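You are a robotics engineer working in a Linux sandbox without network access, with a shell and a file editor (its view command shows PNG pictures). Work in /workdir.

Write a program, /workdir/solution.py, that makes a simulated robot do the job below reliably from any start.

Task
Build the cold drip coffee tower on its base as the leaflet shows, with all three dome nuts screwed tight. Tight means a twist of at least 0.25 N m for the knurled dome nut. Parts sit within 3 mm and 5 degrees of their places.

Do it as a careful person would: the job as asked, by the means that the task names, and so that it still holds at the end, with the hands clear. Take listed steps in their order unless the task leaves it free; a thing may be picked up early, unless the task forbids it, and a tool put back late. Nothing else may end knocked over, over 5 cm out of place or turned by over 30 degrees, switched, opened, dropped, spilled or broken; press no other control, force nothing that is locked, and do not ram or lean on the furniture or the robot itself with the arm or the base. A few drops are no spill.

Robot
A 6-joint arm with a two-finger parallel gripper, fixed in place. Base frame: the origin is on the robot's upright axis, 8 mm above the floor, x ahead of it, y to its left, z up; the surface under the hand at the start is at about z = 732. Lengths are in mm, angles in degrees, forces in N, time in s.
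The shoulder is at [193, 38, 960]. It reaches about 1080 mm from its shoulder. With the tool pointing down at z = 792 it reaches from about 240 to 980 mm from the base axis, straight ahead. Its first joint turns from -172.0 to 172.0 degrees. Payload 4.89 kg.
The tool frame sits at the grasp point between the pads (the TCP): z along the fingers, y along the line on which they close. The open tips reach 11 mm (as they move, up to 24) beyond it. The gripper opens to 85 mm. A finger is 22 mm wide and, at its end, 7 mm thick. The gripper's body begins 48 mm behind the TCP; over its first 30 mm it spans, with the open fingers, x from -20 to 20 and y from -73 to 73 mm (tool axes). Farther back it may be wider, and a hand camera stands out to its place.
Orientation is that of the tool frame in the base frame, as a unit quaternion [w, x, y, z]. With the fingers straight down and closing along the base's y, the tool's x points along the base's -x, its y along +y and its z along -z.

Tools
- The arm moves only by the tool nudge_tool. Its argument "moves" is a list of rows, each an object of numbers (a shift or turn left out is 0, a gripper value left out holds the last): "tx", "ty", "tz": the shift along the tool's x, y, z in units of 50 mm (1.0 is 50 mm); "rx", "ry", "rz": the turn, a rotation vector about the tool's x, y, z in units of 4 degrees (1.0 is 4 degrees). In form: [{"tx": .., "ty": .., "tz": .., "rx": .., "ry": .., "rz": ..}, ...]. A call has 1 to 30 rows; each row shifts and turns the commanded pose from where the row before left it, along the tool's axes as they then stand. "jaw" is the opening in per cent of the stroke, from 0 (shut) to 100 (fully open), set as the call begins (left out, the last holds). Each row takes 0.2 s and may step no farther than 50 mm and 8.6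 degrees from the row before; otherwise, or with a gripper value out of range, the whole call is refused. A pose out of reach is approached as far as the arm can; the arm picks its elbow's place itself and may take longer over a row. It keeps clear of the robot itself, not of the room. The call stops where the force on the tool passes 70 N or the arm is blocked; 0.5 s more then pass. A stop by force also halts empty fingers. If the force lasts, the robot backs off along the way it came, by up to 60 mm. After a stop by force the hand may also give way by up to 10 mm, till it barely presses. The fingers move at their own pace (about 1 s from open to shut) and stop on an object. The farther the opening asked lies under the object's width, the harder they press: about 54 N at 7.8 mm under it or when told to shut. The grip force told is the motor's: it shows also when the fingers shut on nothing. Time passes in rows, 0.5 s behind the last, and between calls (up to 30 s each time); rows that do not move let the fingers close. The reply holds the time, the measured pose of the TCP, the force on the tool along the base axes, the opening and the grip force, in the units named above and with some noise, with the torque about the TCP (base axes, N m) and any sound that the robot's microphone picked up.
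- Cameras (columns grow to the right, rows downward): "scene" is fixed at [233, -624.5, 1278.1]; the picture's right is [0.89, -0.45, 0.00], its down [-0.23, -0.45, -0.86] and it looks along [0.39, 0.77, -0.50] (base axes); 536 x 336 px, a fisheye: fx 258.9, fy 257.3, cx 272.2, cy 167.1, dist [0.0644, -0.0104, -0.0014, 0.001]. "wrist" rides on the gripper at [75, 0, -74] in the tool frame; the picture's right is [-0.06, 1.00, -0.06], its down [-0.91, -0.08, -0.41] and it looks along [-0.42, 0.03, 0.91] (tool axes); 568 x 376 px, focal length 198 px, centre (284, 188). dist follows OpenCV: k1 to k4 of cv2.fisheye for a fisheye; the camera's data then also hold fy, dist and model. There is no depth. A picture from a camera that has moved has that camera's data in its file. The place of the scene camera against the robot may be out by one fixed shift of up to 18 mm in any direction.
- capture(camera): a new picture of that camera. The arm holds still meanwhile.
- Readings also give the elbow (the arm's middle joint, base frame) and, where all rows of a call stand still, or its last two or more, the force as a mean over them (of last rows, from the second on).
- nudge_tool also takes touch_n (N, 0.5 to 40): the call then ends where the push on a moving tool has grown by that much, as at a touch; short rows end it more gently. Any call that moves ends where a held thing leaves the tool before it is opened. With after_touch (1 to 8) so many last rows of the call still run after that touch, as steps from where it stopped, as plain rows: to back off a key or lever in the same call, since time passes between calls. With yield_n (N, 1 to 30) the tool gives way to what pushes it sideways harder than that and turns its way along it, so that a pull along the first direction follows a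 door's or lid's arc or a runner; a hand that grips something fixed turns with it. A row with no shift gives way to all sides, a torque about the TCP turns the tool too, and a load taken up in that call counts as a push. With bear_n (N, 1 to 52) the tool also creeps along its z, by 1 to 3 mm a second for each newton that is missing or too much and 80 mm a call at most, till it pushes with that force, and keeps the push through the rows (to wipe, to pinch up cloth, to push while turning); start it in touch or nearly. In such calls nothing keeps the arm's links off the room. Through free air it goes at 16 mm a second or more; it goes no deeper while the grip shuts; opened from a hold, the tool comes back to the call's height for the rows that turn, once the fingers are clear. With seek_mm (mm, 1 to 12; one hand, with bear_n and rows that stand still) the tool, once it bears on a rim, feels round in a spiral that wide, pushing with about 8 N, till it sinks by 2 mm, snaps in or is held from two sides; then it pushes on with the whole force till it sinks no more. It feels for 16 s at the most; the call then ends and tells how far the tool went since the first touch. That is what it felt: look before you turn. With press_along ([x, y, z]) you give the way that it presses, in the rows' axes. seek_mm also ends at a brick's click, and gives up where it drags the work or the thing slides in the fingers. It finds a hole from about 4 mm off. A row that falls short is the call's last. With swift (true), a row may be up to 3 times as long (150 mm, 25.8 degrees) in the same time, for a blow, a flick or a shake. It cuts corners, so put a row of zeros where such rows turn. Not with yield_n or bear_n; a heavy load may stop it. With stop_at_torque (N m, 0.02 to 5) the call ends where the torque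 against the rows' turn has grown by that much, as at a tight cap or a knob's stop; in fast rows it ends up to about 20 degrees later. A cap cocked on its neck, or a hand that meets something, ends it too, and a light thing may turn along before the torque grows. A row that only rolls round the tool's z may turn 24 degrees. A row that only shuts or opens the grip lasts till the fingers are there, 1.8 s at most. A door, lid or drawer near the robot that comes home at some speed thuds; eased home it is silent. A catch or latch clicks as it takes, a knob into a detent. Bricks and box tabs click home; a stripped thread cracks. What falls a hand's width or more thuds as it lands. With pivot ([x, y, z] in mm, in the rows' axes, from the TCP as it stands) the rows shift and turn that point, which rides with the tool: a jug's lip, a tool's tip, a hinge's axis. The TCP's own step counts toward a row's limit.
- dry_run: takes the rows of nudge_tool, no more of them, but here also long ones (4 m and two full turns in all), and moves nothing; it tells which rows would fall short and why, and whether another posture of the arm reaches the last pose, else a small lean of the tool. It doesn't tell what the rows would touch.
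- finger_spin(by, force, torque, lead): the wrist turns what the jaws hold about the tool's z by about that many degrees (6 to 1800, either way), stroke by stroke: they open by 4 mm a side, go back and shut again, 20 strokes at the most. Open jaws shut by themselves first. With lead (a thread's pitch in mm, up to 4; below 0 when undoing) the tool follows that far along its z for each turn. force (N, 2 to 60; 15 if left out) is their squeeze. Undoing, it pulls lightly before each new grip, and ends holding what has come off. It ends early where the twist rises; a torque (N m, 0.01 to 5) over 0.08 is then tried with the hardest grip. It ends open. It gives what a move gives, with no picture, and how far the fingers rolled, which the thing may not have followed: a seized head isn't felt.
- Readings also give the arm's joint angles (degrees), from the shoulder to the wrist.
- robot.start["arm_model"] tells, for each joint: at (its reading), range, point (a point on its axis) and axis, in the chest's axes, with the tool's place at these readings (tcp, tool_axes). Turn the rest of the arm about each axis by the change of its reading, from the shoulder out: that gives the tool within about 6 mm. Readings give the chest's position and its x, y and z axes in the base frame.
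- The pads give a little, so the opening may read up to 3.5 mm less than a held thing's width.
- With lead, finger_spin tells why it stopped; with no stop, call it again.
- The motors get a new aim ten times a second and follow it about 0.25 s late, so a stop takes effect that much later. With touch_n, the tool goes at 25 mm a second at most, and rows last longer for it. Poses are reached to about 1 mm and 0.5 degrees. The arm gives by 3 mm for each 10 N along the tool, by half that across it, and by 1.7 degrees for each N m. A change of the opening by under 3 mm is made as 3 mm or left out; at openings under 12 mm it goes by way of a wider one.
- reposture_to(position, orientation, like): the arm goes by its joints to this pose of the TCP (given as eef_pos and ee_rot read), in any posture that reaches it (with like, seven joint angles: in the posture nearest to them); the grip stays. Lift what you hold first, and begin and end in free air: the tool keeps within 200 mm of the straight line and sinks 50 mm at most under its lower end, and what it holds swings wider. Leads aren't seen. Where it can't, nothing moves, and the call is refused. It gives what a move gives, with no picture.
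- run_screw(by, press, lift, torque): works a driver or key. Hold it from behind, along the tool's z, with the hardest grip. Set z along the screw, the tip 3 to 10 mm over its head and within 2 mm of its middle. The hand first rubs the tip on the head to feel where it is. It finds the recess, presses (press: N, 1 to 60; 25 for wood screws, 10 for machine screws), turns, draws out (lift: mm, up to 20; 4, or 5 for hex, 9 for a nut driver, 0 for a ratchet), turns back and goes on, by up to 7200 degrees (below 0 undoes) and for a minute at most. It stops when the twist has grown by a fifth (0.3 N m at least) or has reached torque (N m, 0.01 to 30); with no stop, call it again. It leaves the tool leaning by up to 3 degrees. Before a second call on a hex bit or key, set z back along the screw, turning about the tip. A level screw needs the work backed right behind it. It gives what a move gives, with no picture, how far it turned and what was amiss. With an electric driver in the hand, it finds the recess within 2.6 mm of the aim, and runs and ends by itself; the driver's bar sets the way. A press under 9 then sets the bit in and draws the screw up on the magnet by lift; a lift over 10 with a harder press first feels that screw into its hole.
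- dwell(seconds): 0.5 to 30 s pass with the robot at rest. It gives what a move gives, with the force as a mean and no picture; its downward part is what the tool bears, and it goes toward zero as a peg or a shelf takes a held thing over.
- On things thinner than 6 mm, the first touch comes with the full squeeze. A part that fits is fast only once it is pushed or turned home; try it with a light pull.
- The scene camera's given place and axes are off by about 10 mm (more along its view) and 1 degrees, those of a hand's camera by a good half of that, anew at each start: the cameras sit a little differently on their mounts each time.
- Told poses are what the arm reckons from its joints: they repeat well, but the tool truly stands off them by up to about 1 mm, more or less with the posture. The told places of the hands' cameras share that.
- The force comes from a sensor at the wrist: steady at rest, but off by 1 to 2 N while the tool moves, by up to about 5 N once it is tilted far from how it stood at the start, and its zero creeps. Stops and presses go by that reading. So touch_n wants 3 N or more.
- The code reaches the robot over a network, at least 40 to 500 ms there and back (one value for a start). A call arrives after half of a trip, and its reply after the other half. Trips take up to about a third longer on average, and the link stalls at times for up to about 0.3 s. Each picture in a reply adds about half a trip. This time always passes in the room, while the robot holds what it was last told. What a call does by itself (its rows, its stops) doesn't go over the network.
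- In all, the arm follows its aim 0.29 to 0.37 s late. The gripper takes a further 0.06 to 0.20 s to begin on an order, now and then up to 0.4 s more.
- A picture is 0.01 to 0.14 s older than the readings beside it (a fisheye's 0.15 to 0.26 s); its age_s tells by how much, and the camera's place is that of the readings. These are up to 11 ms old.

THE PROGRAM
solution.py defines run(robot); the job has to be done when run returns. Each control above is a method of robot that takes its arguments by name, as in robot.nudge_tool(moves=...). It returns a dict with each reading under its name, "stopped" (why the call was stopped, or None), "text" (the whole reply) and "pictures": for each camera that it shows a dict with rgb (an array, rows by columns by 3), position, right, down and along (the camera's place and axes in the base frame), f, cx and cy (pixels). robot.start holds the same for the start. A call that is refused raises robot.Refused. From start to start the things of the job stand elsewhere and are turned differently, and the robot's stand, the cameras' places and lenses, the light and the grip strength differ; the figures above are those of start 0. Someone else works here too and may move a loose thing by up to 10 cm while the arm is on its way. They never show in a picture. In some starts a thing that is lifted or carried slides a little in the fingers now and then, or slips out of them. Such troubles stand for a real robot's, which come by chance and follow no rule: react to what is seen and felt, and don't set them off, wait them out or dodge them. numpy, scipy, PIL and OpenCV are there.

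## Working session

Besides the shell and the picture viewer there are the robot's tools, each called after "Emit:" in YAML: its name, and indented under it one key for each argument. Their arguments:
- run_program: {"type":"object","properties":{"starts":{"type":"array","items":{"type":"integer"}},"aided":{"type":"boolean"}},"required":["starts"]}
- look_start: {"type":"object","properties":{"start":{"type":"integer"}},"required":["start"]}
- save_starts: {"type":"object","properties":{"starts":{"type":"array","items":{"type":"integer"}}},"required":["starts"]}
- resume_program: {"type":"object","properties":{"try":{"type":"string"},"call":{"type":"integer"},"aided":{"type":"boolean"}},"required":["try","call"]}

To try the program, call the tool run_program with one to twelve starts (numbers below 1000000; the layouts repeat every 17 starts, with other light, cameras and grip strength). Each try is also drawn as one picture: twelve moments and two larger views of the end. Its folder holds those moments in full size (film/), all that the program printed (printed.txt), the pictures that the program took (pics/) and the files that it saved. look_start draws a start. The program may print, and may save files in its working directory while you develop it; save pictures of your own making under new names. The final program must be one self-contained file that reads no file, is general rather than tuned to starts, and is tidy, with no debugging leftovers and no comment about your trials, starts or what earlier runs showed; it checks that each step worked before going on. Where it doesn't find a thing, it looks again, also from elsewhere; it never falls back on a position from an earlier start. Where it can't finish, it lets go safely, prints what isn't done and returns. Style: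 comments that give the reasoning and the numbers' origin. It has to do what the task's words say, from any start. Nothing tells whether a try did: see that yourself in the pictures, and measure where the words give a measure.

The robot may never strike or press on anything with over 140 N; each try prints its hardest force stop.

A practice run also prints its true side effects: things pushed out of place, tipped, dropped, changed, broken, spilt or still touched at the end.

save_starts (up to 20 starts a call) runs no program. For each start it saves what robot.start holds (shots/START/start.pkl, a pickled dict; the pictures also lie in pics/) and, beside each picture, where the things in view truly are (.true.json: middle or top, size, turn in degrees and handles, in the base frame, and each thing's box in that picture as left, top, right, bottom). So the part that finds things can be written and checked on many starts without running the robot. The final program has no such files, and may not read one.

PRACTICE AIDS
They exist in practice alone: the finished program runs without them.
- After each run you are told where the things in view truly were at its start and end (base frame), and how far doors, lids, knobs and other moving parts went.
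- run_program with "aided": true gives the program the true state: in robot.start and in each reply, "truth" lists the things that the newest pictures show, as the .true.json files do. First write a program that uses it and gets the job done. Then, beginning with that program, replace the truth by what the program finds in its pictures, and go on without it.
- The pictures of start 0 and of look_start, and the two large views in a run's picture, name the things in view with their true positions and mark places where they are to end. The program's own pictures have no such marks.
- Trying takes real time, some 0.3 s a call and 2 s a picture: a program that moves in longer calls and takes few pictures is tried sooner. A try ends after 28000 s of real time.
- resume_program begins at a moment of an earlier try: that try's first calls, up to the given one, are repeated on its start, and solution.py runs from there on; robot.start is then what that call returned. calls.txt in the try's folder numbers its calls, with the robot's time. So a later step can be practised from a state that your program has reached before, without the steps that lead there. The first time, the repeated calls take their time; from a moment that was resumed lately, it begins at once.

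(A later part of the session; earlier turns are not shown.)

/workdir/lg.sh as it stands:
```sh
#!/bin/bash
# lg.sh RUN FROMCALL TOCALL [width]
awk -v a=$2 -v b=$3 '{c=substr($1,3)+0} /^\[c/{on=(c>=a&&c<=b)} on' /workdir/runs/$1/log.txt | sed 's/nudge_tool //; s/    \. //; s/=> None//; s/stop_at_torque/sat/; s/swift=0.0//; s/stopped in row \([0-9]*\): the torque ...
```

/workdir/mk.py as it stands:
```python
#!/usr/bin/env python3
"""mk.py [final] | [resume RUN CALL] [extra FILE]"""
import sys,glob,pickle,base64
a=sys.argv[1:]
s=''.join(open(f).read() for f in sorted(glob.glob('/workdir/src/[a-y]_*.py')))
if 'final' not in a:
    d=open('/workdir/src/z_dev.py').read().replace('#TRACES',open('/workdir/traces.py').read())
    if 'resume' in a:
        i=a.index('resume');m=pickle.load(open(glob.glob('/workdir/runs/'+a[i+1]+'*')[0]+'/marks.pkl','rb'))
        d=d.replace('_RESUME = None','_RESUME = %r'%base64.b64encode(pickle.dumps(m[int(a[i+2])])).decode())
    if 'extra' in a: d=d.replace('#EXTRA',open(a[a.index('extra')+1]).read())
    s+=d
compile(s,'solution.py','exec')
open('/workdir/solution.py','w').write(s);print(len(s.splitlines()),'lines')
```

Emit:
resume_program:
  try: "034_start73"
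  call: 268
  aided: true

```text
start 73: the program ran to its end; ended at 619 s after 15 calls; force stops 0; side effects: none; picture: runs/038_start73/film.png
truly, at the start (base frame, mm): drip flask middle [764.0, -217.0, 783.0], turned -141.0 degrees; tower shelf middle [1045.0, 70.0, 755.0], turned 64.0 degrees; tower shelf middle [909.0, 196.0, 755.0], turned 43.0 degrees; coffee cylinder middle [552.0, -96.0, 778.0], turned 5.0 degrees; ceramic filter middle [685.0, -9.0, 787.0], turned -172.0 degrees; drip spreader middle [783.0, -321.0, 759.0], turned 124.0 degrees; tower pillar middle [673.0, -112.0, 780.0], turned -75.0 degrees; tower pillar middle [709.0, -153.0, 780.0], turned 96.0 degrees; tower pillar middle [709.0, 78.0, 780.0], turned -46.0 degrees; water vessel middle [608.0, -6.0, 788.0], turned -51.0 degrees; tower lid middle [668.0, -199.0, 764.0], turned -161.0 degrees; knurled dome nut middle [647.0, 46.0, 761.0], turned 90.0 degrees; knurled dome nut middle [732.0, 35.0, 761.0], turned 11.0 degrees; knurled dome nut middle [760.0, 140.0, 761.0], turned 42.0 degrees; filter lid middle [463.0, -225.0, 763.0], turned -89.0 degrees; filter cup middle [552.0, -362.0, 773.0], turned -106.0 degrees
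truly, at the end (base frame, mm): drip flask middle [829.0, -63.0, 797.0], turned -171.0 degrees; tower shelf middle [813.0, -66.0, 938.0], turned 98.0 degrees; tower shelf middle [814.0, -65.0, 864.0], turned 98.0 degrees; coffee cylinder middle [830.0, -62.0, 864.0], turned 29.0 degrees; ceramic filter middle [830.0, -62.0, 876.0], turned -179.0 degrees; drip spreader middle [830.0, -62.0, 896.0], turned 146.0 degrees; tower pillar middle [872.0, -116.0, 901.0], turned -71.0 degrees; tower pillar middle [763.0, -73.0, 901.0], turned 103.0 degrees; tower pillar middle [855.0, 0.0, 901.0], turned -46.0 degrees; water vessel middle [608.0, -6.0, 788.0], turned -51.0 degrees; tower lid middle [668.0, -199.0, 764.0], turned -161.0 degrees; knurled dome nut middle [647.0, 46.0, 761.0], turned 90.0 degrees; knurled dome nut middle [732.0, 35.0, 761.0], turned 11.0 degrees; knurled dome nut middle [760.0, 140.0, 761.0], turned 42.0 degrees; tower base middle [830.0, -63.0, 854.0], turned -142.0 degrees; drip tower leaflet middle [1083.0, -216.0, 886.0], turned -136.0 degrees
True
shelf@[828.73 -63.45 931.58] lean0.1 yaw68.01 err[-1.   0.2 -0.4] tilt0
built 8 calls 15 pics 5 clock 618 cpu 3 MB 154
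```

```bash
cd /workdir && ./lg.sh 038_start73 0 60 200; cat t6.py; cat t35.py
```

```text
[c0 p-1 t0] MARK put 0 built 8
[c1 p-1 t591] moves=22 -> [751.7 -70.6 1009.5] F [0.7 2.2 -0.4] T [-0.22 0.14 -0.22] o 24.4 39.6 
[c2 p0 t591] check_hold shelf@[829.73 -61.93 981.99] lean0.8 yaw68.20 err[1. 0.7 1. ] tilt1 m0.79 intool [-34.7 17.3 73.6]
[c2 p0 t591] recheck_base => True base@[830.75 -62.28 748.97] lean0.0 yaw68.86 err[ 0.7 -0.3 -0. ] tilt0 m0.68
[c3 p0 t594] moves=3 -> [751.7 -70.9 994.5] F [0.1 2.4 -0.8] T [-0.25 0.02 -0.24] o 24.4 40.1 
[c4 p1 t594] check_hold shelf@[829.85 -61.46 967.59] lean0.4 yaw69.03 err[ 1.1 -0.1 0.6] tilt0 m0.73 intool [-34.7 17.3 73.6]
[c4 p1 t594] recheck_base => True base@[830.7 -62.16 748.94] lean0.0 yaw68.88 err[ 0.7 -0.2 -0.1] tilt0 m0.81
[c5 p1 t596] moves=3 -> [752.1 -72.1 988.5] F [0.4 2.0 0.0] T [-0.2 0.14 -0.18] o 24.4 39.6 
[c6 p1 t600] moves=14 touch_n=5.0 -> [753.2 -71.8 973.9] F [1.8 3.2 -0.2] T [-0.22 0.09 -0.09] o 24.0 39.7 
[c7 p2 t600] check_hold shelf@[831.71 -61.92 946.88] lean1.0 yaw68.55 err[1. 0.7 0.9] tilt1 m0.70 intool [-35.2 14.6 74.4]
[c8 p2 t603] moves=5 touch_n=5.0 -> [752.5 -72.0 960.6] F [2.8 3.7 0.3] T [-0.17 0.05 0.13] o 24.0 39.6 
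[c9 p2 t605] moves=9 touch_n=5.0 -> [752.6 -71.7 958.1] F [2.0 3.6 1.5] T [-0.25 0.18 -0.04] o 24.0 40.1 TOUCH 8
[c9 p2 t605] lower => 0.31 
[c9 p2 t605] insert (-6.15 [0. 0. 0.] 5) => 0.31 
[c9 p2 t605] put => True 
[c10 p2 t606] moves=2 jaw=38.78 -> [752.3 -72.6 958.2] F [0.7 2.5 0.4] T [-0.24 0.11 -0.24] o 32.8 0.0 
[c11 p2 t608] moves=5 -> [751.9 -72.5 979.0] F [0.3 2.2 0.0] T [-0.22 0.05 -0.23] o 32.8 0.1 
[c12 p2 t613] moves=17 -> [830.7 -62.7 999.4] F [0.3 0.1 0.5] T [-0.03 0.03 0.0] o 32.8 0.1 
[c14 p3 t618] moves=17 -> [813.1 -59.8 1002.6] F [0.7 2.3 -0.1] T [-0.23 0.07 -0.24] o 32.8 0.0 
[c15 p4 t618] recheck_base => True base@[829.49 -63.05 749.14] lean0.0 yaw67.97 err[-0.5 -0.1 0.1] tilt0 m0.55
[c15 p4 t618] seen? shelf@[828.73 -63.45 931.58] lean0.1 yaw68.01 err[-1. 0.2 -0.4] tilt0 m0.61
[c15 p4 t618] on_tower => shelf@[828.73 -63.45 931.58] lean0.1 yaw68.01 err[-1. 0.2 -0.4] tilt0 rel [ -0.57 0.53 177.93] off [-0.72 -0.34 0.23]
from off import *
import json
class Fake:
    start=pickle.load(open('shots/0/start.pkl','rb'))
BASES={0:(920,-145,-139),1:(829,-117,-163),2:(896,-119,-135),3:(792,-344,None),4:(963,25,-139),5:(830,-62,-141),6:(907,-63,-171),7:(814,-69,-111),8:(615,-538,-138),9:(804,-34,-161),10:(845,17,-68),11:(968,-136,None),12:(919,-112,-130),13:(714,-281,-122),14:(850,-146,-117),15:(948,-136,None),16:(964,-188,None)}
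def layout(L):
    j=Job(Fake());T=json.load(open(f'shots/{L}/pics/000_scene.true.json'))['things']
    k=[o for o in T if o['name']=='tower shelf'][0]['size'][0]/138.4;z=T[0]['foot_top_z'][0]
    x,y,a=BASES[L]
    if a is None:
        V,v=loadviews(glob.glob(f'runs/00[78]_start{102+L}')[0]);b=max((slide(Body(BASE,(x,y,z),turn(a*UP),k),V[1:2],12,2) for a in range(0,120,3)),key=lambda t:t[1])[0];a=bearing_of(b.axes[:,0])-90
    j.base=Body(BASE,(x,y,z),turn((a+90)*UP),k)
    j.rods=np.array(sorted(ROD_CIRCLE*SPOKES,reverse=True,key=lambda r:apart(j.base.outward(r),j.arm.shoulder)))
    j.loose=[Body(NAMES[o['name']],np.r_[o['centre'][:2],z]-(16.5*k*level(o['yaw']+90.) if 'shelf' in o['name'] else 0),turn((o['yaw']+90)*UP),k) for o in T if o['name'] in NAMES and o['name']!='tower base']
    j.first_base=j.base;j.first_found=list(j.loose);return j
if __name__=='__main__':
  for L in range(17):
    t=time.time();j=layout(L);line='%d D%d y%d '%(L,apart(j.base.place,j.arm.shoulder),wrap(bearing_of(j.base.axes[:,0])-j.arm.bearing(j.base.place),120))
    for shape in LEAFLET_ORDER:
        g,lift=j.goal();c=[b for b in j.loose if b.shape is shape]
        if c:
            b=min(c,key=lambda b:apart(b.place,j.arm.shoulder));cost,grip,h=j.plan(b,[g.moved(by=a*UP) for a in range(0,360,10 if shape.round else 120)],lift+12)
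            if grip: line+='%s%s %d/%d '%(shape.name[-3:],'' if abs(grip.width/b.scale-BANDS[shape][0][0])<.1 else '2',grip.tilt,cost)
            else:
                line+='**%s** '%shape.name
            j.loose.remove(b)
        j.built.append(g)
    print(line,round(time.time()-t))
# when were loose parts moved without being held?
import glob,pickle,sys,os,numpy as np
for d in sorted(sum([glob.glob('runs/'+p+'*') for p in sys.argv[1:]],[])):
    if not os.path.exists(d+'/meta.pkl'): continue
    M=pickle.load(open(d+'/meta.pkl','rb'))
    known={};out=[]
    bench=None
    for i,p in enumerate(M):
        for o in p['truth'] or []:
            if 'centre' not in o: continue
            if o['name']=='tower base': bench=o['foot_top_z'][0]; continue
            c=np.array(o['centre']);L=known.setdefault(o['name'],[])
            if all(np.linalg.norm(c-k)>12 for k in L):
                onb=bench is not None and abs(o['foot_top_z'][0]-bench)<2 and o['tilt']<3
                if i>21 and onb and L:
                    k=min(L,key=lambda k:np.linalg.norm(c-k))
                    if abs(k[2]-c[2])<2 and np.linalg.norm(c-k)<110: out.append('p%d(built%d) %s by %.0f, tcp-old %.0f dz%.0f'%(i,len(p['state']['built']),o['name'],np.linalg.norm(c-k),np.hypot(*(p['tcp']-k)[:2]),p['tcp'][2]-k[2]))
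                L.append(c)
    print(d[5:],out)
```

```bash
cd /workdir && timeout 550 python3 t6.py; ./mk.py
```

```text
0 D872 y-39 ask 2/17 elf 0/12 der 0/12 ter 0/12 der 0/19 lar 14/16 lar 6/15 lar 30/20 elf2 45/37 nut 11/16 nut 4/14 nut 0/13 sel 2/13 lid 6/13  5
1 D777 y55 ask 2/18 elf 0/13 der 0/12 ter 0/12 der 0/19 lar 0/14 lar 0/14 lar 0/14 elf2 0/23 nut 0/14 nut 0/13 nut 0/13 sel 0/12 lid 0/12  5
2 D844 y-36 ask 2/16 elf 0/13 der 0/12 ter 0/12 der 8/21 lar 11/16 lar 2/14 lar 0/14 elf 2/16 nut 8/15 nut 0/13 nut 0/13 sel 0/12 lid 2/13  5
3 D808 y-52 ask 2/17 elf 0/13 der 0/12 ter 0/12 der 0/19 lar 0/14 lar 0/14 lar 0/14 elf2 11/24 nut 0/14 nut 0/13 nut 8/22 sel 0/12 lid 0/12  7
4 D903 y-50 ask 2/16 elf 6/17 der 6/13 ter 8/14 der 6/20 lar 18/18 lar 18/17 lar 0/14 elf2 0/21 nut 18/17 nut 14/16 nut 0/13 sel 11/14 lid 11/15  6
5 D772 y-46 ask 2/16 elf 0/14 der 0/12 ter 0/12 der 0/19 lar 0/14 lar 0/14 lar 0/14 elf2 45/34 nut 0/15 nut 0/13 nut 0/13 sel 0/12 lid 0/12  5
6 D849 y43 ask 2/16 elf 0/13 der 0/12 ter 0/12 der 0/20 lar 11/16 lar 4/15 lar 0/14 elf2 11/27 nut 8/14 nut 2/13 nut 0/13 sel 14/15 lid 2/13  5
7 D757 y-15 ask 4/22 elf 0/13 der 0/13 ter 0/12 der 0/20 lar 0/14 lar 0/14 lar 0/14 elf 11/21 nut 0/13 nut 0/13 nut 4/14 sel 0/12 lid 0/12  6
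8 D772 y-3 ask 2/15 elf 0/14 der 0/12 ter 0/12 der 0/19 lar 0/14 lar 0/14 lar 0/14 elf 4/19 nut 0/13 nut 0/13 nut 0/13 sel 0/12 lid 0/12  4
9 D744 y51 ask 0/15 elf 0/15 der 0/12 ter 0/12 der 0/19 lar 0/14 lar 0/14 lar 0/14 elf2 30/28 nut 0/13 nut 0/13 nut 0/13 sel 0/12 lid 0/12  5
10 D785 y20 ask 2/19 elf 0/13 der 0/13 ter 0/12 der 0/19 lar 0/14 lar 0/14 lar 0/14 elf 0/13 nut 0/13 nut 0/13 nut 0/13 sel 0/12 lid 0/12  5
11 D918 y-3 ask 2/17 elf 14/26 der 14/16 ter 11/15 der 8/22 lar 30/20 lar 8/16 lar 6/15 elf2 18/26 nut 26/18 nut 6/14 sel 14/15 lid 18/16  8
12 D866 y-32 ask 4/22 elf 0/12 der 2/13 ter 0/12 der 11/22 lar 11/17 lar 2/14 lar 0/14 elf2 8/32 nut 11/15 nut 0/14 nut 0/14 sel 0/13 lid 4/13  7
13 D711 y-8 ask 2/16 elf 0/13 der 0/12 ter 0/12 der 0/19 lar 0/14 lar 0/14 lar 0/15 elf 0/13 nut 0/13 nut 0/13 nut 0/13 sel 0/12 lid 0/12  4
14 D803 y-16 ask 2/18 elf 0/13 der 0/12 ter 0/12 der 0/19 lar 2/15 lar 0/14 lar 0/14 elf2 40/33 nut 0/13 nut 0/13 nut 0/13 sel 0/12 lid 0/12  5
15 D898 y11 ask 0/14 elf 0/18 der 8/14 ter 8/14 der 6/20 lar 26/18 lar 6/15 lar 2/15 elf2 18/25 nut 22/18 nut 4/14 **dome nut** sel 11/14 lid 14/15  7
16 D923 y8 ask 4/18 elf 14/25 der 14/16 ter 11/15 der 8/22 lar 30/19 lar 11/16 lar 6/15 elf2 30/29 nut 26/18 nut 8/14 nut 4/14 sel 14/15 lid 18/16  9
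1976 lines
```

Emit:
run_program:
  starts: [84,85,86,87,88,89,90,91,92,93,100]
  aided: true

```text
start 84: the program ran to its end; ended at 1308 s after 624 calls; force stops 0; side effects: none; picture: runs/039_start84/film.png
truly, at the start (base frame, mm): drip flask middle [821.0, -52.0, 766.0], turned -78.0 degrees; tower shelf middle [1075.0, -68.0, 739.0], turned 44.0 degrees; tower shelf middle [960.0, 111.0, 739.0], turned -114.0 degrees; coffee cylinder middle [797.0, -357.0, 761.0], turned 33.0 degrees; ceramic filter middle [860.0, 16.0, 770.0], turned 172.0 degrees; drip spreader middle [955.0, -38.0, 742.0], turned -179.0 degrees; tower pillar middle [691.0, -258.0, 763.0], turned -169.0 degrees; tower pillar middle [985.0, 20.0, 763.0], turned 110.0 degrees; tower pillar middle [882.0, -367.0, 763.0], turned 73.0 degrees; water vessel middle [679.0, -94.0, 770.0], turned 63.0 degrees; tower lid middle [839.0, -273.0, 747.0], turned -68.0 degrees; knurled dome nut middle [742.0, -177.0, 744.0], turned 55.0 degrees; knurled dome nut middle [619.0, -191.0, 744.0], turned -5.0 degrees; knurled dome nut middle [775.0, 56.0, 744.0], turned 73.0 degrees
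truly, at the end (base frame, mm): drip flask middle [862.0, -123.0, 780.0], turned -48.0 degrees; tower shelf middle [848.0, -112.0, 918.0], turned 55.0 degrees; tower shelf middle [859.0, -138.0, 845.0], turned 175.0 degrees; coffee cylinder middle [861.0, -122.0, 845.0], turned 34.0 degrees; drip spreader middle [862.0, -122.0, 877.0], turned -172.0 degrees; tower pillar middle [855.0, -188.0, 882.0], turned 122.0 degrees; tower pillar middle [807.0, -83.0, 882.0], turned 111.0 degrees; water vessel middle [861.0, -121.0, 947.0], turned 71.0 degrees; tower lid middle [861.0, -122.0, 993.0], turned -44.0 degrees; knurled dome nut middle [855.0, -188.0, 935.0], turned 9.0 degrees; knurled dome nut middle [921.0, -94.0, 935.0], turned -28.0 degrees; knurled dome nut middle [807.0, -84.0, 935.0], turned 16.0 degrees; tower base middle [861.0, -122.0, 835.0], turned -65.0 degrees; drip tower leaflet middle [1125.0, -317.0, 859.0], turned -123.0 degrees
Setback: the dome nut is not where it was seen
The tower is built.
built 14 calls 624 pics 178 clock 1308 cpu 110 MB 302

start 85: the program ran to its end; ended at 1247 s after 607 calls; force stops 0; side effects: none; picture: runs/039_start85/film.png
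truly, at the start (base frame, mm): drip flask middle [621.0, -158.0, 764.0], turned 141.0 degrees; tower shelf middle [1107.0, 71.0, 738.0], turned 38.0 degrees; tower shelf middle [909.0, 152.0, 738.0], turned -104.0 degrees; coffee cylinder middle [784.0, -268.0, 760.0], turned -12.0 degrees; ceramic filter middle [631.0, -227.0, 768.0], turned -36.0 degrees; drip spreader middle [530.0, -141.0, 741.0], turned 33.0 degrees; tower pillar middle [762.0, 86.0, 761.0], turned 111.0 degrees; tower pillar middle [1049.0, 0.0, 761.0], turned -123.0 degrees; tower pillar middle [683.0, -266.0, 761.0], turned 42.0 degrees; water vessel middle [740.0, -191.0, 769.0], turned 141.0 degrees; tower lid middle [777.0, -15.0, 746.0], turned 120.0 degrees; knurled dome nut middle [694.0, 47.0, 743.0], turned -98.0 degrees; knurled dome nut middle [835.0, 226.0, 743.0], turned 14.0 degrees; knurled dome nut middle [658.0, 5.0, 743.0], turned -172.0 degrees
truly, at the end (base frame, mm): drip flask middle [879.0, -129.0, 778.0], turned 94.0 degrees; tower shelf middle [863.0, -126.0, 914.0], turned 83.0 degrees; tower shelf middle [886.0, -144.0, 843.0], turned -157.0 degrees; coffee cylinder middle [880.0, -129.0, 843.0], turned 1.0 degrees; ceramic filter middle [880.0, -129.0, 855.0], turned -35.0 degrees; drip spreader middle [880.0, -128.0, 873.0], turned 53.0 degrees; tower pillar middle [918.0, -76.0, 878.0], turned 82.0 degrees; tower pillar middle [814.0, -120.0, 878.0], turned -129.0 degrees; tower pillar middle [904.0, -188.0, 878.0], turned 42.0 degrees; water vessel middle [879.0, -129.0, 943.0], turned 155.0 degrees; tower lid middle [879.0, -128.0, 988.0], turned 119.0 degrees; knurled dome nut middle [918.0, -77.0, 931.0], turned -163.0 degrees; knurled dome nut middle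 [814.0, -121.0, 931.0], turned -69.0 degrees; knurled dome nut middle [904.0, -189.0, 931.0], turned 119.0 degrees; tower base middle [879.0, -129.0, 833.0], turned -157.0 degrees; drip tower leaflet middle [1065.0, -300.0, 857.0], turned -139.0 degrees
Setback: the shelf is not where it was seen
The tower is built.
built 14 calls 607 pics 180 clock 1247 cpu 85 MB 301

start 86: the program ran to its end; ended at 1446 s after 610 calls; force stops 0; side effects: none; picture: runs/039_start86/film.png
truly, at the start (base frame, mm): drip flask middle [735.0, -324.0, 773.0], turned 99.0 degrees; tower shelf middle [1001.0, 81.0, 747.0], turned 101.0 degrees; tower shelf middle [866.0, 122.0, 747.0], turned -134.0 degrees; coffee cylinder middle [652.0, -120.0, 769.0], turned -114.0 degrees; ceramic filter middle [550.0, -234.0, 777.0], turned 8.0 degrees; drip spreader middle [754.0, 52.0, 750.0], turned 68.0 degrees; tower pillar middle [830.0, 252.0, 771.0], turned 177.0 degrees; tower pillar middle [705.0, 41.0, 771.0], turned 158.0 degrees; tower pillar middle [796.0, -256.0, 771.0], turned 174.0 degrees; water vessel middle [602.0, -199.0, 778.0], turned -107.0 degrees; tower lid middle [509.0, -184.0, 755.0], turned 158.0 degrees; knurled dome nut middle [587.0, -53.0, 752.0], turned -12.0 degrees; knurled dome nut middle [513.0, -127.0, 752.0], turned -69.0 degrees; knurled dome nut middle [739.0, 158.0, 752.0], turned -9.0 degrees; filter lid middle [434.0, -271.0, 755.0], turned -78.0 degrees; filter press middle [408.0, -396.0, 760.0], turned -107.0 degrees
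truly, at the end (base frame, mm): drip flask middle [783.0, -139.0, 787.0], turned 83.0 degrees; tower shelf middle [787.0, -123.0, 919.0], turned -12.0 degrees; tower shelf middle [768.0, -144.0, 850.0], turned 109.0 degrees; coffee cylinder middle [782.0, -139.0, 850.0], turned 161.0 degrees; ceramic filter middle [782.0, -139.0, 861.0], turned -88.0 degrees; drip spreader middle [783.0, -139.0, 880.0], turned -27.0 degrees; tower pillar middle [724.0, -158.0, 885.0], turned 57.0 degrees; tower pillar middle [832.0, -180.0, 885.0], turned 68.0 degrees; tower pillar middle [796.0, -75.0, 885.0], turned 78.0 degrees; water vessel middle [783.0, -139.0, 948.0], turned -93.0 degrees; tower lid middle [784.0, -138.0, 992.0], turned 180.0 degrees; knurled dome nut middle [831.0, -180.0, 936.0], turned 153.0 degrees; knurled dome nut middle [796.0, -76.0, 936.0], turned 179.0 degrees; knurled dome nut middle [723.0, -159.0, 936.0], turned 128.0 degrees; tower base middle [784.0, -138.0, 840.0], turned 109.0 degrees; drip tower leaflet middle [1056.0, -257.0, 870.0], turned -129.0 degrees
The tower is built.
built 14 calls 610 pics 153 clock 1446 cpu 69 MB 300

start 87: the program ran to its end; ended at 1387 s after 633 calls; force stops 0; side effects: none; picture: runs/039_start87/film.png
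truly, at the start (base frame, mm): drip flask middle [763.0, -20.0, 776.0], turned 105.0 degrees; tower shelf middle [982.0, 7.0, 748.0], turned -163.0 degrees; tower shelf middle [852.0, 163.0, 748.0], turned 129.0 degrees; coffee cylinder middle [676.0, -285.0, 770.0], turned 157.0 degrees; ceramic filter middle [676.0, -42.0, 780.0], turned -31.0 degrees; drip spreader middle [978.0, 182.0, 751.0], turned -156.0 degrees; tower pillar middle [788.0, -218.0, 773.0], turned -158.0 degrees; tower pillar middle [764.0, 54.0, 773.0], turned -117.0 degrees; tower pillar middle [689.0, 37.0, 773.0], turned -85.0 degrees; water vessel middle [624.0, -154.0, 780.0], turned -128.0 degrees; tower lid middle [526.0, -209.0, 756.0], turned -116.0 degrees; knurled dome nut middle [776.0, -304.0, 753.0], turned -20.0 degrees; knurled dome nut middle [823.0, 20.0, 753.0], turned -21.0 degrees; knurled dome nut middle [730.0, -84.0, 753.0], turned -144.0 degrees
truly, at the end (base frame, mm): drip flask middle [871.0, -114.0, 790.0], turned 81.0 degrees; tower shelf middle [878.0, -128.0, 931.0], turned -151.0 degrees; tower shelf middle [853.0, -113.0, 857.0], turned 89.0 degrees; coffee cylinder middle [871.0, -114.0, 857.0], turned -174.0 degrees; ceramic filter middle [871.0, -114.0, 869.0], turned -44.0 degrees; drip spreader middle [871.0, -114.0, 889.0], turned -171.0 degrees; tower pillar middle [802.0, -113.0, 894.0], turned -166.0 degrees; tower pillar middle [905.0, -56.0, 894.0], turned -142.0 degrees; tower pillar middle [903.0, -173.0, 894.0], turned -121.0 degrees; water vessel middle [870.0, -114.0, 962.0], turned -119.0 degrees; tower lid middle [871.0, -113.0, 1009.0], turned -98.0 degrees; knurled dome nut middle [903.0, -174.0, 949.0], turned -93.0 degrees;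 knurled dome nut middle [905.0, -56.0, 949.0], turned -107.0 degrees; knurled dome nut middle [802.0, -112.0, 949.0], turned 96.0 degrees; tower base middle [870.0, -114.0, 847.0], turned -151.0 degrees; drip tower leaflet middle [1093.0, -246.0, 869.0], turned -140.0 degrees
Setback: the shelf is not where it was seen
The tower is built.
built 14 calls 633 pics 184 clock 1386 cpu 89 MB 301

start 88: the program ran to its end; ended at 1144 s after 547 calls; force stops 0; side effects: none; picture: runs/039_start88/film.png
truly, at the start (base frame, mm): drip flask middle [697.0, -463.0, 770.0], turned -168.0 degrees; tower shelf middle [1015.0, -157.0, 743.0], turned 35.0 degrees; tower shelf middle [891.0, -72.0, 743.0], turned -165.0 degrees; coffee cylinder middle [598.0, -480.0, 765.0], turned 16.0 degrees; ceramic filter middle [873.0, -213.0, 774.0], turned 96.0 degrees; drip spreader middle [726.0, -124.0, 746.0], turned -60.0 degrees; tower pillar middle [670.0, -346.0, 767.0], turned -120.0 degrees; tower pillar middle [638.0, -264.0, 767.0], turned -86.0 degrees; tower pillar middle [583.0, -327.0, 767.0], turned -172.0 degrees; water vessel middle [545.0, -430.0, 774.0], turned -154.0 degrees; tower lid middle [468.0, -307.0, 751.0], turned 122.0 degrees; knurled dome nut middle [940.0, -305.0, 748.0], turned -135.0 degrees; knurled dome nut middle [601.0, -158.0, 748.0], turned 129.0 degrees; knurled dome nut middle [524.0, -270.0, 748.0], turned 14.0 degrees
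truly, at the end (base frame, mm): drip flask middle [798.0, -351.0, 783.0], turned 147.0 degrees; tower shelf middle [783.0, -345.0, 918.0], turned 69.0 degrees; tower shelf middle [801.0, -368.0, 847.0], turned -171.0 degrees; coffee cylinder middle [798.0, -353.0, 847.0], turned 42.0 degrees; drip spreader middle [798.0, -353.0, 878.0], turned -66.0 degrees; tower pillar middle [737.0, -328.0, 883.0], turned -118.0 degrees; tower pillar middle [848.0, -310.0, 883.0], turned -76.0 degrees; tower pillar middle [807.0, -415.0, 883.0], turned -166.0 degrees; water vessel middle [798.0, -351.0, 947.0], turned -139.0 degrees; tower lid middle [798.0, -350.0, 992.0], turned 133.0 degrees; knurled dome nut middle [737.0, -328.0, 935.0], turned 136.0 degrees; knurled dome nut middle [808.0, -416.0, 935.0], turned 5.0 degrees; knurled dome nut middle [848.0, -310.0, 935.0], turned -121.0 degrees; tower base middle [798.0, -351.0, 837.0], turned -171.0 degrees; drip tower leaflet middle [987.0, -491.0, 876.0], turned -147.0 degrees
The tower is built.
built 14 calls 547 pics 153 clock 1144 cpu 71 MB 300

start 89: the program ran to its end; ended at 1274 s after 567 calls; force stops 0; side effects: none; picture: runs/039_start89/film.png
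truly, at the start (base frame, mm): drip flask middle [838.0, -167.0, 767.0], turned -100.0 degrees; tower shelf middle [1014.0, 215.0, 739.0], turned -135.0 degrees; tower shelf middle [836.0, 292.0, 739.0], turned -3.0 degrees; coffee cylinder middle [906.0, -193.0, 761.0], turned -160.0 degrees; ceramic filter middle [815.0, 148.0, 771.0], turned 116.0 degrees; drip spreader middle [768.0, -224.0, 742.0], turned 49.0 degrees; tower pillar middle [788.0, -50.0, 764.0], turned -140.0 degrees; tower pillar middle [672.0, -96.0, 764.0], turned -173.0 degrees; tower pillar middle [624.0, -49.0, 764.0], turned 121.0 degrees; water vessel middle [731.0, 29.0, 771.0], turned -44.0 degrees; tower lid middle [637.0, -191.0, 747.0], turned -79.0 degrees; knurled dome nut middle [752.0, 155.0, 744.0], turned -108.0 degrees; knurled dome nut middle [817.0, 82.0, 744.0], turned 78.0 degrees; knurled dome nut middle [588.0, -67.0, 744.0], turned 7.0 degrees; filter lid middle [517.0, -185.0, 748.0], turned -81.0 degrees; filter cup middle [621.0, -323.0, 760.0], turned -174.0 degrees
truly, at the end (base frame, mm): drip flask middle [863.0, -14.0, 781.0], turned -137.0 degrees; tower shelf middle [875.0, -25.0, 920.0], turned -139.0 degrees; tower shelf middle [869.0, 2.0, 847.0], turned -18.0 degrees; coffee cylinder middle [863.0, -14.0, 847.0], turned -137.0 degrees; ceramic filter middle [863.0, -14.0, 859.0], turned 105.0 degrees; drip spreader middle [863.0, -14.0, 878.0], turned 72.0 degrees; tower pillar middle [799.0, -27.0, 883.0], turned -130.0 degrees; tower pillar middle [909.0, -64.0, 883.0], turned -157.0 degrees; tower pillar middle [886.0, 50.0, 883.0], turned 132.0 degrees; water vessel middle [865.0, -13.0, 950.0], turned -40.0 degrees; tower lid middle [865.0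, -14.0, 996.0], turned -54.0 degrees; knurled dome nut middle [886.0, 50.0, 938.0], turned 168.0 degrees; knurled dome nut middle [798.0, -27.0, 938.0], turned 60.0 degrees; knurled dome nut middle [909.0, -64.0, 938.0], turned -63.0 degrees; tower base middle [864.0, -14.0, 837.0], turned -139.0 degrees; drip tower leaflet middle [1175.0, -38.0, 860.0], turned -116.0 degrees
The tower is built.
built 14 calls 567 pics 156 clock 1274 cpu 89 MB 300

start 90: the program ran to its end; ended at 1345 s after 721 calls; force stops 0; side effects: none; picture: runs/039_start90/film.png
truly, at the start (base frame, mm): drip flask middle [764.0, -217.0, 783.0], turned -141.0 degrees; tower shelf middle [1045.0, 70.0, 755.0], turned 64.0 degrees; tower shelf middle [909.0, 196.0, 755.0], turned 43.0 degrees; coffee cylinder middle [552.0, -96.0, 778.0], turned 5.0 degrees; ceramic filter middle [685.0, -9.0, 787.0], turned -172.0 degrees; drip spreader middle [783.0, -321.0, 759.0], turned 124.0 degrees; tower pillar middle [673.0, -112.0, 780.0], turned -75.0 degrees; tower pillar middle [709.0, -153.0, 780.0], turned 96.0 degrees; tower pillar middle [709.0, 78.0, 780.0], turned -46.0 degrees; water vessel middle [608.0, -6.0, 788.0], turned -51.0 degrees; tower lid middle [668.0, -199.0, 764.0], turned -161.0 degrees; knurled dome nut middle [647.0, 46.0, 761.0], turned 90.0 degrees; knurled dome nut middle [732.0, 35.0, 761.0], turned 11.0 degrees; knurled dome nut middle [760.0, 140.0, 761.0], turned 42.0 degrees; filter lid middle [463.0, -225.0, 763.0], turned -89.0 degrees; filter press middle [419.0, -308.0, 769.0], turned -114.0 degrees
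truly, at the end (base frame, mm): drip flask middle [831.0, -64.0, 797.0], turned -171.0 degrees; tower shelf middle [814.0, -66.0, 938.0], turned 98.0 degrees; tower shelf middle [837.0, -48.0, 864.0], turned -21.0 degrees; coffee cylinder middle [831.0, -63.0, 864.0], turned 26.0 degrees; ceramic filter middle [831.0, -63.0, 876.0], turned 179.0 degrees; drip spreader middle [831.0, -63.0, 896.0], turned 156.0 degrees; tower pillar middle [872.0, -115.0, 901.0], turned -70.0 degrees; tower pillar middle [763.0, -73.0, 901.0], turned 103.0 degrees; tower pillar middle [855.0, 0.0, 901.0], turned -50.0 degrees; water vessel middle [831.0, -63.0, 968.0], turned -56.0 degrees; tower lid middle [830.0, -63.0, 1015.0], turned -138.0 degrees; knurled dome nut middle [763.0, -73.0, 955.0], turned 157.0 degrees; knurled dome nut middle [872.0, -116.0, 955.0], turned -27.0 degrees; knurled dome nut middle [855.0, 0.0, 955.0], turned 5.0 degrees; tower base middle [830.0, -63.0, 854.0], turned -142.0 degrees; drip tower leaflet middle [1083.0, -216.0, 886.0], turned -136.0 degrees
Setback: the shelf is not where it was seen
Setback: the shelf does not go in
The tower is built.
built 14 calls 721 pics 222 clock 1346 cpu 109 MB 302

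start 91: the program ran to its end; ended at 1218 s after 576 calls; force stops 0; side effects: none; picture: runs/039_start91/film.png
truly, at the start (base frame, mm): drip flask middle [711.0, -183.0, 777.0], turned -153.0 degrees; tower shelf middle [1065.0, 126.0, 750.0], turned -158.0 degrees; tower shelf middle [893.0, 177.0, 750.0], turned -123.0 degrees; coffee cylinder middle [795.0, 97.0, 772.0], turned 19.0 degrees; ceramic filter middle [763.0, -244.0, 781.0], turned 63.0 degrees; drip spreader middle [874.0, -196.0, 753.0], turned 63.0 degrees; tower pillar middle [858.0, 288.0, 774.0], turned -98.0 degrees; tower pillar middle [680.0, -65.0, 774.0], turned 84.0 degrees; tower pillar middle [762.0, 149.0, 774.0], turned -39.0 degrees; water vessel middle [939.0, -374.0, 782.0], turned -21.0 degrees; tower lid middle [613.0, -128.0, 758.0], turned -4.0 degrees; knurled dome nut middle [693.0, 15.0, 755.0], turned -53.0 degrees; knurled dome nut middle [751.0, -119.0, 755.0], turned 10.0 degrees; knurled dome nut middle [847.0, 51.0, 755.0], turned 46.0 degrees; filter press middle [451.0, -374.0, 763.0], turned -128.0 degrees; filter plate middle [560.0, -451.0, 752.0], turned -92.0 degrees
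truly, at the end (base frame, mm): drip flask middle [883.0, -75.0, 791.0], turned -79.0 degrees; tower shelf middle [889.0, -90.0, 929.0], turned -157.0 degrees; tower shelf middle [890.0, -90.0, 857.0], turned -157.0 degrees; coffee cylinder middle [883.0, -74.0, 857.0], turned 15.0 degrees; drip spreader middle [884.0, -75.0, 888.0], turned 39.0 degrees; tower pillar middle [908.0, -136.0, 893.0], turned -123.0 degrees; tower pillar middle [922.0, -22.0, 893.0], turned 107.0 degrees; tower pillar middle [817.0, -67.0, 893.0], turned -32.0 degrees; water vessel middle [884.0, -75.0, 959.0], turned -5.0 degrees; tower lid middle [884.0, -75.0, 1005.0], turned 8.0 degrees; knurled dome nut middle [923.0, -22.0, 946.0], turned -58.0 degrees; knurled dome nut middle [817.0, -67.0, 946.0], turned 5.0 degrees; knurled dome nut middle [909.0, -136.0, 946.0], turned 38.0 degrees; tower base middle [883.0, -75.0, 846.0], turned -157.0 degrees; drip tower leaflet middle [1167.0, -153.0, 877.0], turned -121.0 degrees
The tower is built.
built 14 calls 576 pics 156 clock 1218 cpu 74 MB 301

start 92: the program ran to its end; ended at 1508 s after 670 calls; force stops 0; side effects: none; picture: runs/039_start92/film.png
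truly, at the start (base frame, mm): drip flask middle [778.0, -195.0, 776.0], turned 127.0 degrees; tower shelf middle [986.0, 175.0, 750.0], turned 72.0 degrees; tower shelf middle [830.0, 245.0, 750.0], turned 163.0 degrees; coffee cylinder middle [661.0, -242.0, 771.0], turned 118.0 degrees; ceramic filter middle [516.0, -113.0, 779.0], turned -73.0 degrees; drip spreader middle [553.0, -152.0, 753.0], turned -23.0 degrees; tower pillar middle [768.0, 72.0, 773.0], turned 104.0 degrees; tower pillar middle [578.0, -28.0, 773.0], turned -1.0 degrees; tower pillar middle [753.0, 156.0, 773.0], turned -82.0 degrees; water vessel middle [632.0, 32.0, 780.0], turned -122.0 degrees; tower lid middle [695.0, -131.0, 758.0], turned -73.0 degrees; knurled dome nut middle [682.0, 154.0, 755.0], turned 70.0 degrees; knurled dome nut middle [848.0, 111.0, 755.0], turned 161.0 degrees; knurled dome nut middle [633.0, -79.0, 755.0], turned 28.0 degrees; filter plate middle [488.0, -401.0, 754.0], turned -145.0 degrees; tasting glass middle [609.0, -440.0, 785.0], turned -132.0 degrees
truly, at the end (base frame, mm): drip flask middle [813.0, -68.0, 789.0], turned 126.0 degrees; tower shelf middle [811.0, -53.0, 916.0], turned 8.0 degrees; tower shelf middle [802.0, -77.0, 849.0], turned 129.0 degrees; coffee cylinder middle [813.0, -68.0, 849.0], turned 124.0 degrees; drip spreader middle [813.0, -68.0, 878.0], turned -23.0 degrees; tower pillar middle [804.0, -8.0, 882.0], turned 101.0 degrees; tower pillar middle [764.0, -106.0, 882.0], turned -12.0 degrees; tower pillar middle [870.0, -90.0, 882.0], turned -102.0 degrees; water vessel middle [813.0, -68.0, 943.0], turned -131.0 degrees; tower lid middle [814.0, -68.0, 985.0], turned -63.0 degrees; knurled dome nut middle [804.0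, -8.0, 932.0], turned -54.0 degrees; knurled dome nut middle [765.0, -106.0, 932.0], turned 34.0 degrees; knurled dome nut middle [870.0, -91.0, 932.0], turned -73.0 degrees; tower base middle [813.0, -68.0, 839.0], turned -112.0 degrees; drip tower leaflet middle [1039.0, -170.0, 888.0], turned -120.0 degrees
Setback: the coffee cylinder is not where it was seen
The tower is built.
built 14 calls 670 pics 174 clock 1508 cpu 97 MB 305

start 93: the program ran to its end; ended at 1237 s after 540 calls; force stops 0; side effects: none; picture: runs/039_start93/film.png
truly, at the start (base frame, mm): drip flask middle [528.0, -751.0, 775.0], turned -147.0 degrees; tower shelf middle [774.0, -431.0, 747.0], turned 115.0 degrees; tower shelf middle [669.0, -309.0, 747.0], turned -127.0 degrees; coffee cylinder middle [303.0, -497.0, 770.0], turned -178.0 degrees; ceramic filter middle [402.0, -380.0, 779.0], turned -150.0 degrees; drip spreader middle [386.0, -633.0, 750.0], turned -149.0 degrees; tower pillar middle [853.0, -313.0, 772.0], turned -25.0 degrees; tower pillar middle [463.0, -574.0, 772.0], turned 41.0 degrees; tower pillar middle [339.0, -422.0, 772.0], turned -68.0 degrees; water vessel middle [506.0, -654.0, 779.0], turned 136.0 degrees; tower lid middle [308.0, -618.0, 755.0], turned -65.0 degrees; knurled dome nut middle [495.0, -285.0, 752.0], turned 56.0 degrees; knurled dome nut middle [501.0, -404.0, 752.0], turned -65.0 degrees; knurled dome nut middle [434.0, -417.0, 752.0], turned -144.0 degrees; tower base middle [615.0, -538.0, 846.0], turned -138.0 degrees; filter cup middle [176.0, -669.0, 767.0], turned -110.0 degrees
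truly, at the end (base frame, mm): drip flask middle [616.0, -550.0, 789.0], turned -144.0 degrees; tower shelf middle [623.0, -534.0, 932.0], turned -25.0 degrees; tower shelf middle [625.0, -564.0, 857.0], turned -145.0 degrees; coffee cylinder middle [615.0, -550.0, 857.0], turned -165.0 degrees; drip spreader middle [615.0, -550.0, 889.0], turned -146.0 degrees; tower pillar middle [655.0, -605.0, 894.0], turned -58.0 degrees; tower pillar middle [548.0, -556.0, 894.0], turned 36.0 degrees; tower pillar middle [645.0, -487.0, 894.0], turned -51.0 degrees; water vessel middle [615.0, -549.0, 962.0], turned 148.0 degrees; tower lid middle [615.0, -549.0, 1010.0], turned -36.0 degrees; knurled dome nut middle [547.0, -556.0, 950.0], turned -179.0 degrees; knurled dome nut middle [655.0, -605.0, 950.0], turned 75.0 degrees; knurled dome nut middle [644.0, -487.0, 950.0], turned 10.0 degrees; tower base middle [616.0, -549.0, 846.0], turned -145.0 degrees; drip tower leaflet middle [817.0, -673.0, 875.0], turned -139.0 degrees
The tower is built.
built 14 calls 540 pics 153 clock 1237 cpu 72 MB 303

start 100: the program ran to its end; ended at 1861 s after 823 calls; force stops 0; side effects: none; picture: runs/039_start100/film.png
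truly, at the start (base frame, mm): drip flask middle [707.0, -221.0, 772.0], turned 138.0 degrees; tower shelf middle [1072.0, 71.0, 743.0], turned -39.0 degrees; tower shelf middle [923.0, 172.0, 743.0], turned -115.0 degrees; coffee cylinder middle [905.0, -357.0, 767.0], turned 128.0 degrees; ceramic filter middle [882.0, 40.0, 777.0], turned 174.0 degrees; drip spreader middle [799.0, -174.0, 746.0], turned -70.0 degrees; tower pillar middle [804.0, 64.0, 769.0], turned 68.0 degrees; tower pillar middle [690.0, -13.0, 769.0], turned -38.0 degrees; tower pillar middle [611.0, -88.0, 769.0], turned -162.0 degrees; water vessel middle [829.0, -259.0, 777.0], turned -37.0 degrees; tower lid middle [662.0, -143.0, 752.0], turned 50.0 degrees; knurled dome nut middle [1062.0, -85.0, 749.0], turned 134.0 degrees; knurled dome nut middle [595.0, -181.0, 749.0], turned 82.0 degrees; knurled dome nut middle [784.0, -11.0, 749.0], turned 20.0 degrees
truly, at the end (base frame, mm): drip flask middle [821.0, -224.0, 787.0], turned 146.0 degrees; tower shelf middle [837.0, -228.0, 936.0], turned -101.0 degrees; tower shelf middle [809.0, -237.0, 858.0], turned 139.0 degrees; coffee cylinder middle [819.0, -224.0, 858.0], turned 81.0 degrees; ceramic filter middle [819.0, -224.0, 871.0], turned 152.0 degrees; drip spreader middle [819.0, -224.0, 891.0], turned -58.0 degrees; tower pillar middle [796.0, -157.0, 897.0], turned 43.0 degrees; tower pillar middle [891.0, -238.0, 897.0], turned -53.0 degrees; tower pillar middle [774.0, -279.0, 897.0], turned -178.0 degrees; water vessel middle [816.0, -237.0, 972.0], turned 110.0 degrees; tower lid middle [662.0, -143.0, 752.0], turned 50.0 degrees; knurled dome nut middle [797.0, -157.0, 954.0], turned 145.0 degrees; knurled dome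 nut middle [890.0, -238.0, 954.0], turned 78.0 degrees; knurled dome nut middle [774.0, -279.0, 954.0], turned -15.0 degrees; tower base middle [820.0, -224.0, 847.0], turned -101.0 degrees; tasting glass middle [669.0, -437.0, 776.0], turned -131.0 degrees
Setback: the base is no longer where it was
Setback: the water vessel has slipped out of the fingers
Setback: the base is no longer to be seen
Setback: no water vessel is to be seen
Setback: no water vessel is to be seen
Setback: no water vessel is to be seen
Setback: no water vessel is to be seen
Not done: the water vessel is not built in; the lid is not built in
built 12 calls 823 pics 274 clock 1861 cpu 210 MB 310
```

```bash
cd /workdir && grep -n "!!\|MARK add_part\|MARK put" runs/039_start100/log.txt | cut -c1-160 | tail -40
```

```text
58:[c54 p25 t128] MARK put 54 built 0
81:[c69 p29 t157] MARK add_part 69 built 1
99:[c81 p34 t179] MARK put 81 built 1
124:[c98 p39 t214] MARK add_part 98 built 2
141:[c110 p44 t234] MARK put 110 built 2
164:[c125 p48 t262] MARK add_part 125 built 3
181:[c137 p53 t283] MARK put 137 built 3
198:[c147 p55 t306] MARK add_part 147 built 4
216:[c160 p60 t330] MARK put 160 built 4
240:[c176 p64 t358] MARK add_part 176 built 5
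259:[c188 p69 t382] MARK put 188 built 5
281:[c202 p73 t413] MARK add_part 202 built 6
303:[c218 p78 t441] MARK put 218 built 6
325:[c232 p82 t471] MARK add_part 232 built 7
344:[c246 p87 t496] MARK put 246 built 7
367:[c261 p91 t525] MARK add_part 261 built 8
384:[c273 p96 t549] MARK put 273 built 8
407:[c288 p101 t577] MARK add_part 288 built 9
474:[c338 p116 t715] MARK put 338 built 9
547:[c398 p122 t857] MARK add_part 398 built 10
567:[c412 p127 t882] MARK put 412 built 10
636:[c468 p133 t1020] MARK add_part 468 built 11
653:[c480 p138 t1043] MARK put 480 built 11
659:[c483 p139 t1056] !! put Setback: the base is no longer where it was
660:[c483 p139 t1056] !! add_part Setback: the base is no longer where it was
703:[c531 p159 t1165] MARK add_part 531 built 11
720:[c543 p164 t1196] MARK put 543 built 11
795:[c602 p171 t1339] MARK add_part 602 built 12
811:[c615 p176 t1363] !! check_hold Setback: the water vessel has slipped out of the fingers
812:[c615 p176 t1363] !! take Setback: the water vessel has slipped out of the fingers
813:[c615 p176 t1363] !! add_part Setback: the water vessel has slipped out of the fingers
835:[c651 p193 t1433] !! survey Setback: the base is no longer to be seen
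869:[c692 p212 t1535] MARK add_part 692 built 12
870:[c692 p212 t1535] !! add_part Setback: no water vessel is to be seen
912:[c741 p235 t1654] MARK add_part 741 built 12
913:[c741 p235 t1654] !! add_part Setback: no water vessel is to be seen
947:[c782 p254 t1757] MARK add_part 782 built 12
948:[c782 p254 t1757] !! add_part Setback: no water vessel is to be seen
981:[c822 p273 t1852] MARK add_part 822 built 12
982:[c822 p273 t1852] !! add_part Setback: no water vessel is to be seen
```

```bash
cd /workdir && grep -n "!!\|\] insert\|\] take" runs/039_start90/log.txt | cut -c1-160 | tail -50
```

```text
57:[c54 p25 t121] take  => True grip(h-22 t2 w57.2)
69:[c61 p27 t134] insert (-51.07, [0. 0. 0.], 5) => 0.09 
87:[c73 p31 t159] !! locate Setback: the shelf is not where it was seen
88:[c73 p31 t159] !! take Setback: the shelf is not where it was seen
89:[c73 p31 t159] !! add_part Setback: the shelf is not where it was seen
154:[c129 p55 t261] take  => True grip(h45 t0 w16.7)
168:[c138 p58 t283] insert (-21.04, [0. 0. 0.], 5) => -0.01 
194:[c156 p65 t310] take  => True grip(h-16 t0 w44.9)
207:[c164 p67 t326] insert (8.98, [0. 0. 0.], 5) => -0.06 
234:[c183 p74 t355] take  => True grip(h-6 t0 w7.2)
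247:[c191 p76 t372] insert (-11.27, [0. 0. 0.], 16) => -0.59 
271:[c208 p81 t399] take  => True grip(h-24 t0 w48.0)
284:[c216 p83 t414] insert (9.17, [0. 0. 0.], 5) => -0.10 
312:[c234 p90 t442] take  => True grip(h-15 t0 w22.5)
335:[c248 p94 t465] insert (-11.09, [0. 0. 0.], 5) => 1.09 
366:[c270 p101 t501] take  => True grip(h2 t0 w22.5)
390:[c285 p105 t525] insert (-1.21, [0. 0. 0.], 5) => -0.15 
420:[c307 p112 t558] take  => True grip(h-18 t0 w22.5)
433:[c315 p114 t574] insert (-11.05, [0. 0. 0.], 5) => 0.62 
459:[c333 p121 t605] take  => True grip(h-41 t45 w24.5)
471:[c341 p124 t616] insert (-6.00, [0. 0. 0.], 5) => 26.36 
479:[c347 p126 t622] insert (-6.00, [0. 0. 0.], 5) => 26.36 
486:[c352 p128 t626] insert (-6.00, [1.3 0.  0. ], 5) => 26.36 
496:[c360 p130 t634] insert (-6.00, [0.65 1.13 0.  ], 5) => 26.36 
503:[c365 p132 t638] insert (-6.00, [-0.65  1.13  0.  ], 5) => 26.36 
510:[c370 p134 t643] insert (-6.00, [-1.3  0.   0. ], 5) => 26.36 
517:[c375 p136 t648] insert (-6.00, [-0.65 -1.13  0.  ], 5) => 26.36 
525:[c381 p138 t653] insert (-6.00, [ 0.65 -1.13  0.  ], 5) => 26.36 
527:[c382 p138 t655] !! put Setback: the shelf does not go in
528:[c382 p138 t655] !! add_part Setback: the shelf does not go in
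590:[c442 p163 t777] take  => True grip(h146 t-52 w24.5)
615:[c458 p168 t807] insert (-178.96, [0. 0. 0.], 5) => 0.52 
644:[c477 p175 t844] take  => True grip(h-2 t0 w24.9)
656:[c484 p177 t855] insert (-11.31, [0. 0. 0.], 5) => 7.46 
732:[c546 p186 t987] take  => True grip(h6 t0 w24.9)
746:[c555 p188 t1000] insert (-0.70, [0. 0. 0.], 5) => 7.86 
819:[c615 p197 t1133] take  => True grip(h-121 t0 w24.9)
834:[c625 p199 t1149] insert (-11.23, [0. 0. 0.], 5) => 5.63 
901:[c679 p208 t1273] take  => True grip(h-6 t0 w59.2)
916:[c689 p210 t1290] insert (-10.85, [0. 0. 0.], 5) => 0.46 
942:[c707 p217 t1319] take  => True grip(h-23 t0 w18.4)
954:[c714 p219 t1331] insert (-1.91, [0. 0. 0.], 5) => -0.29 
```

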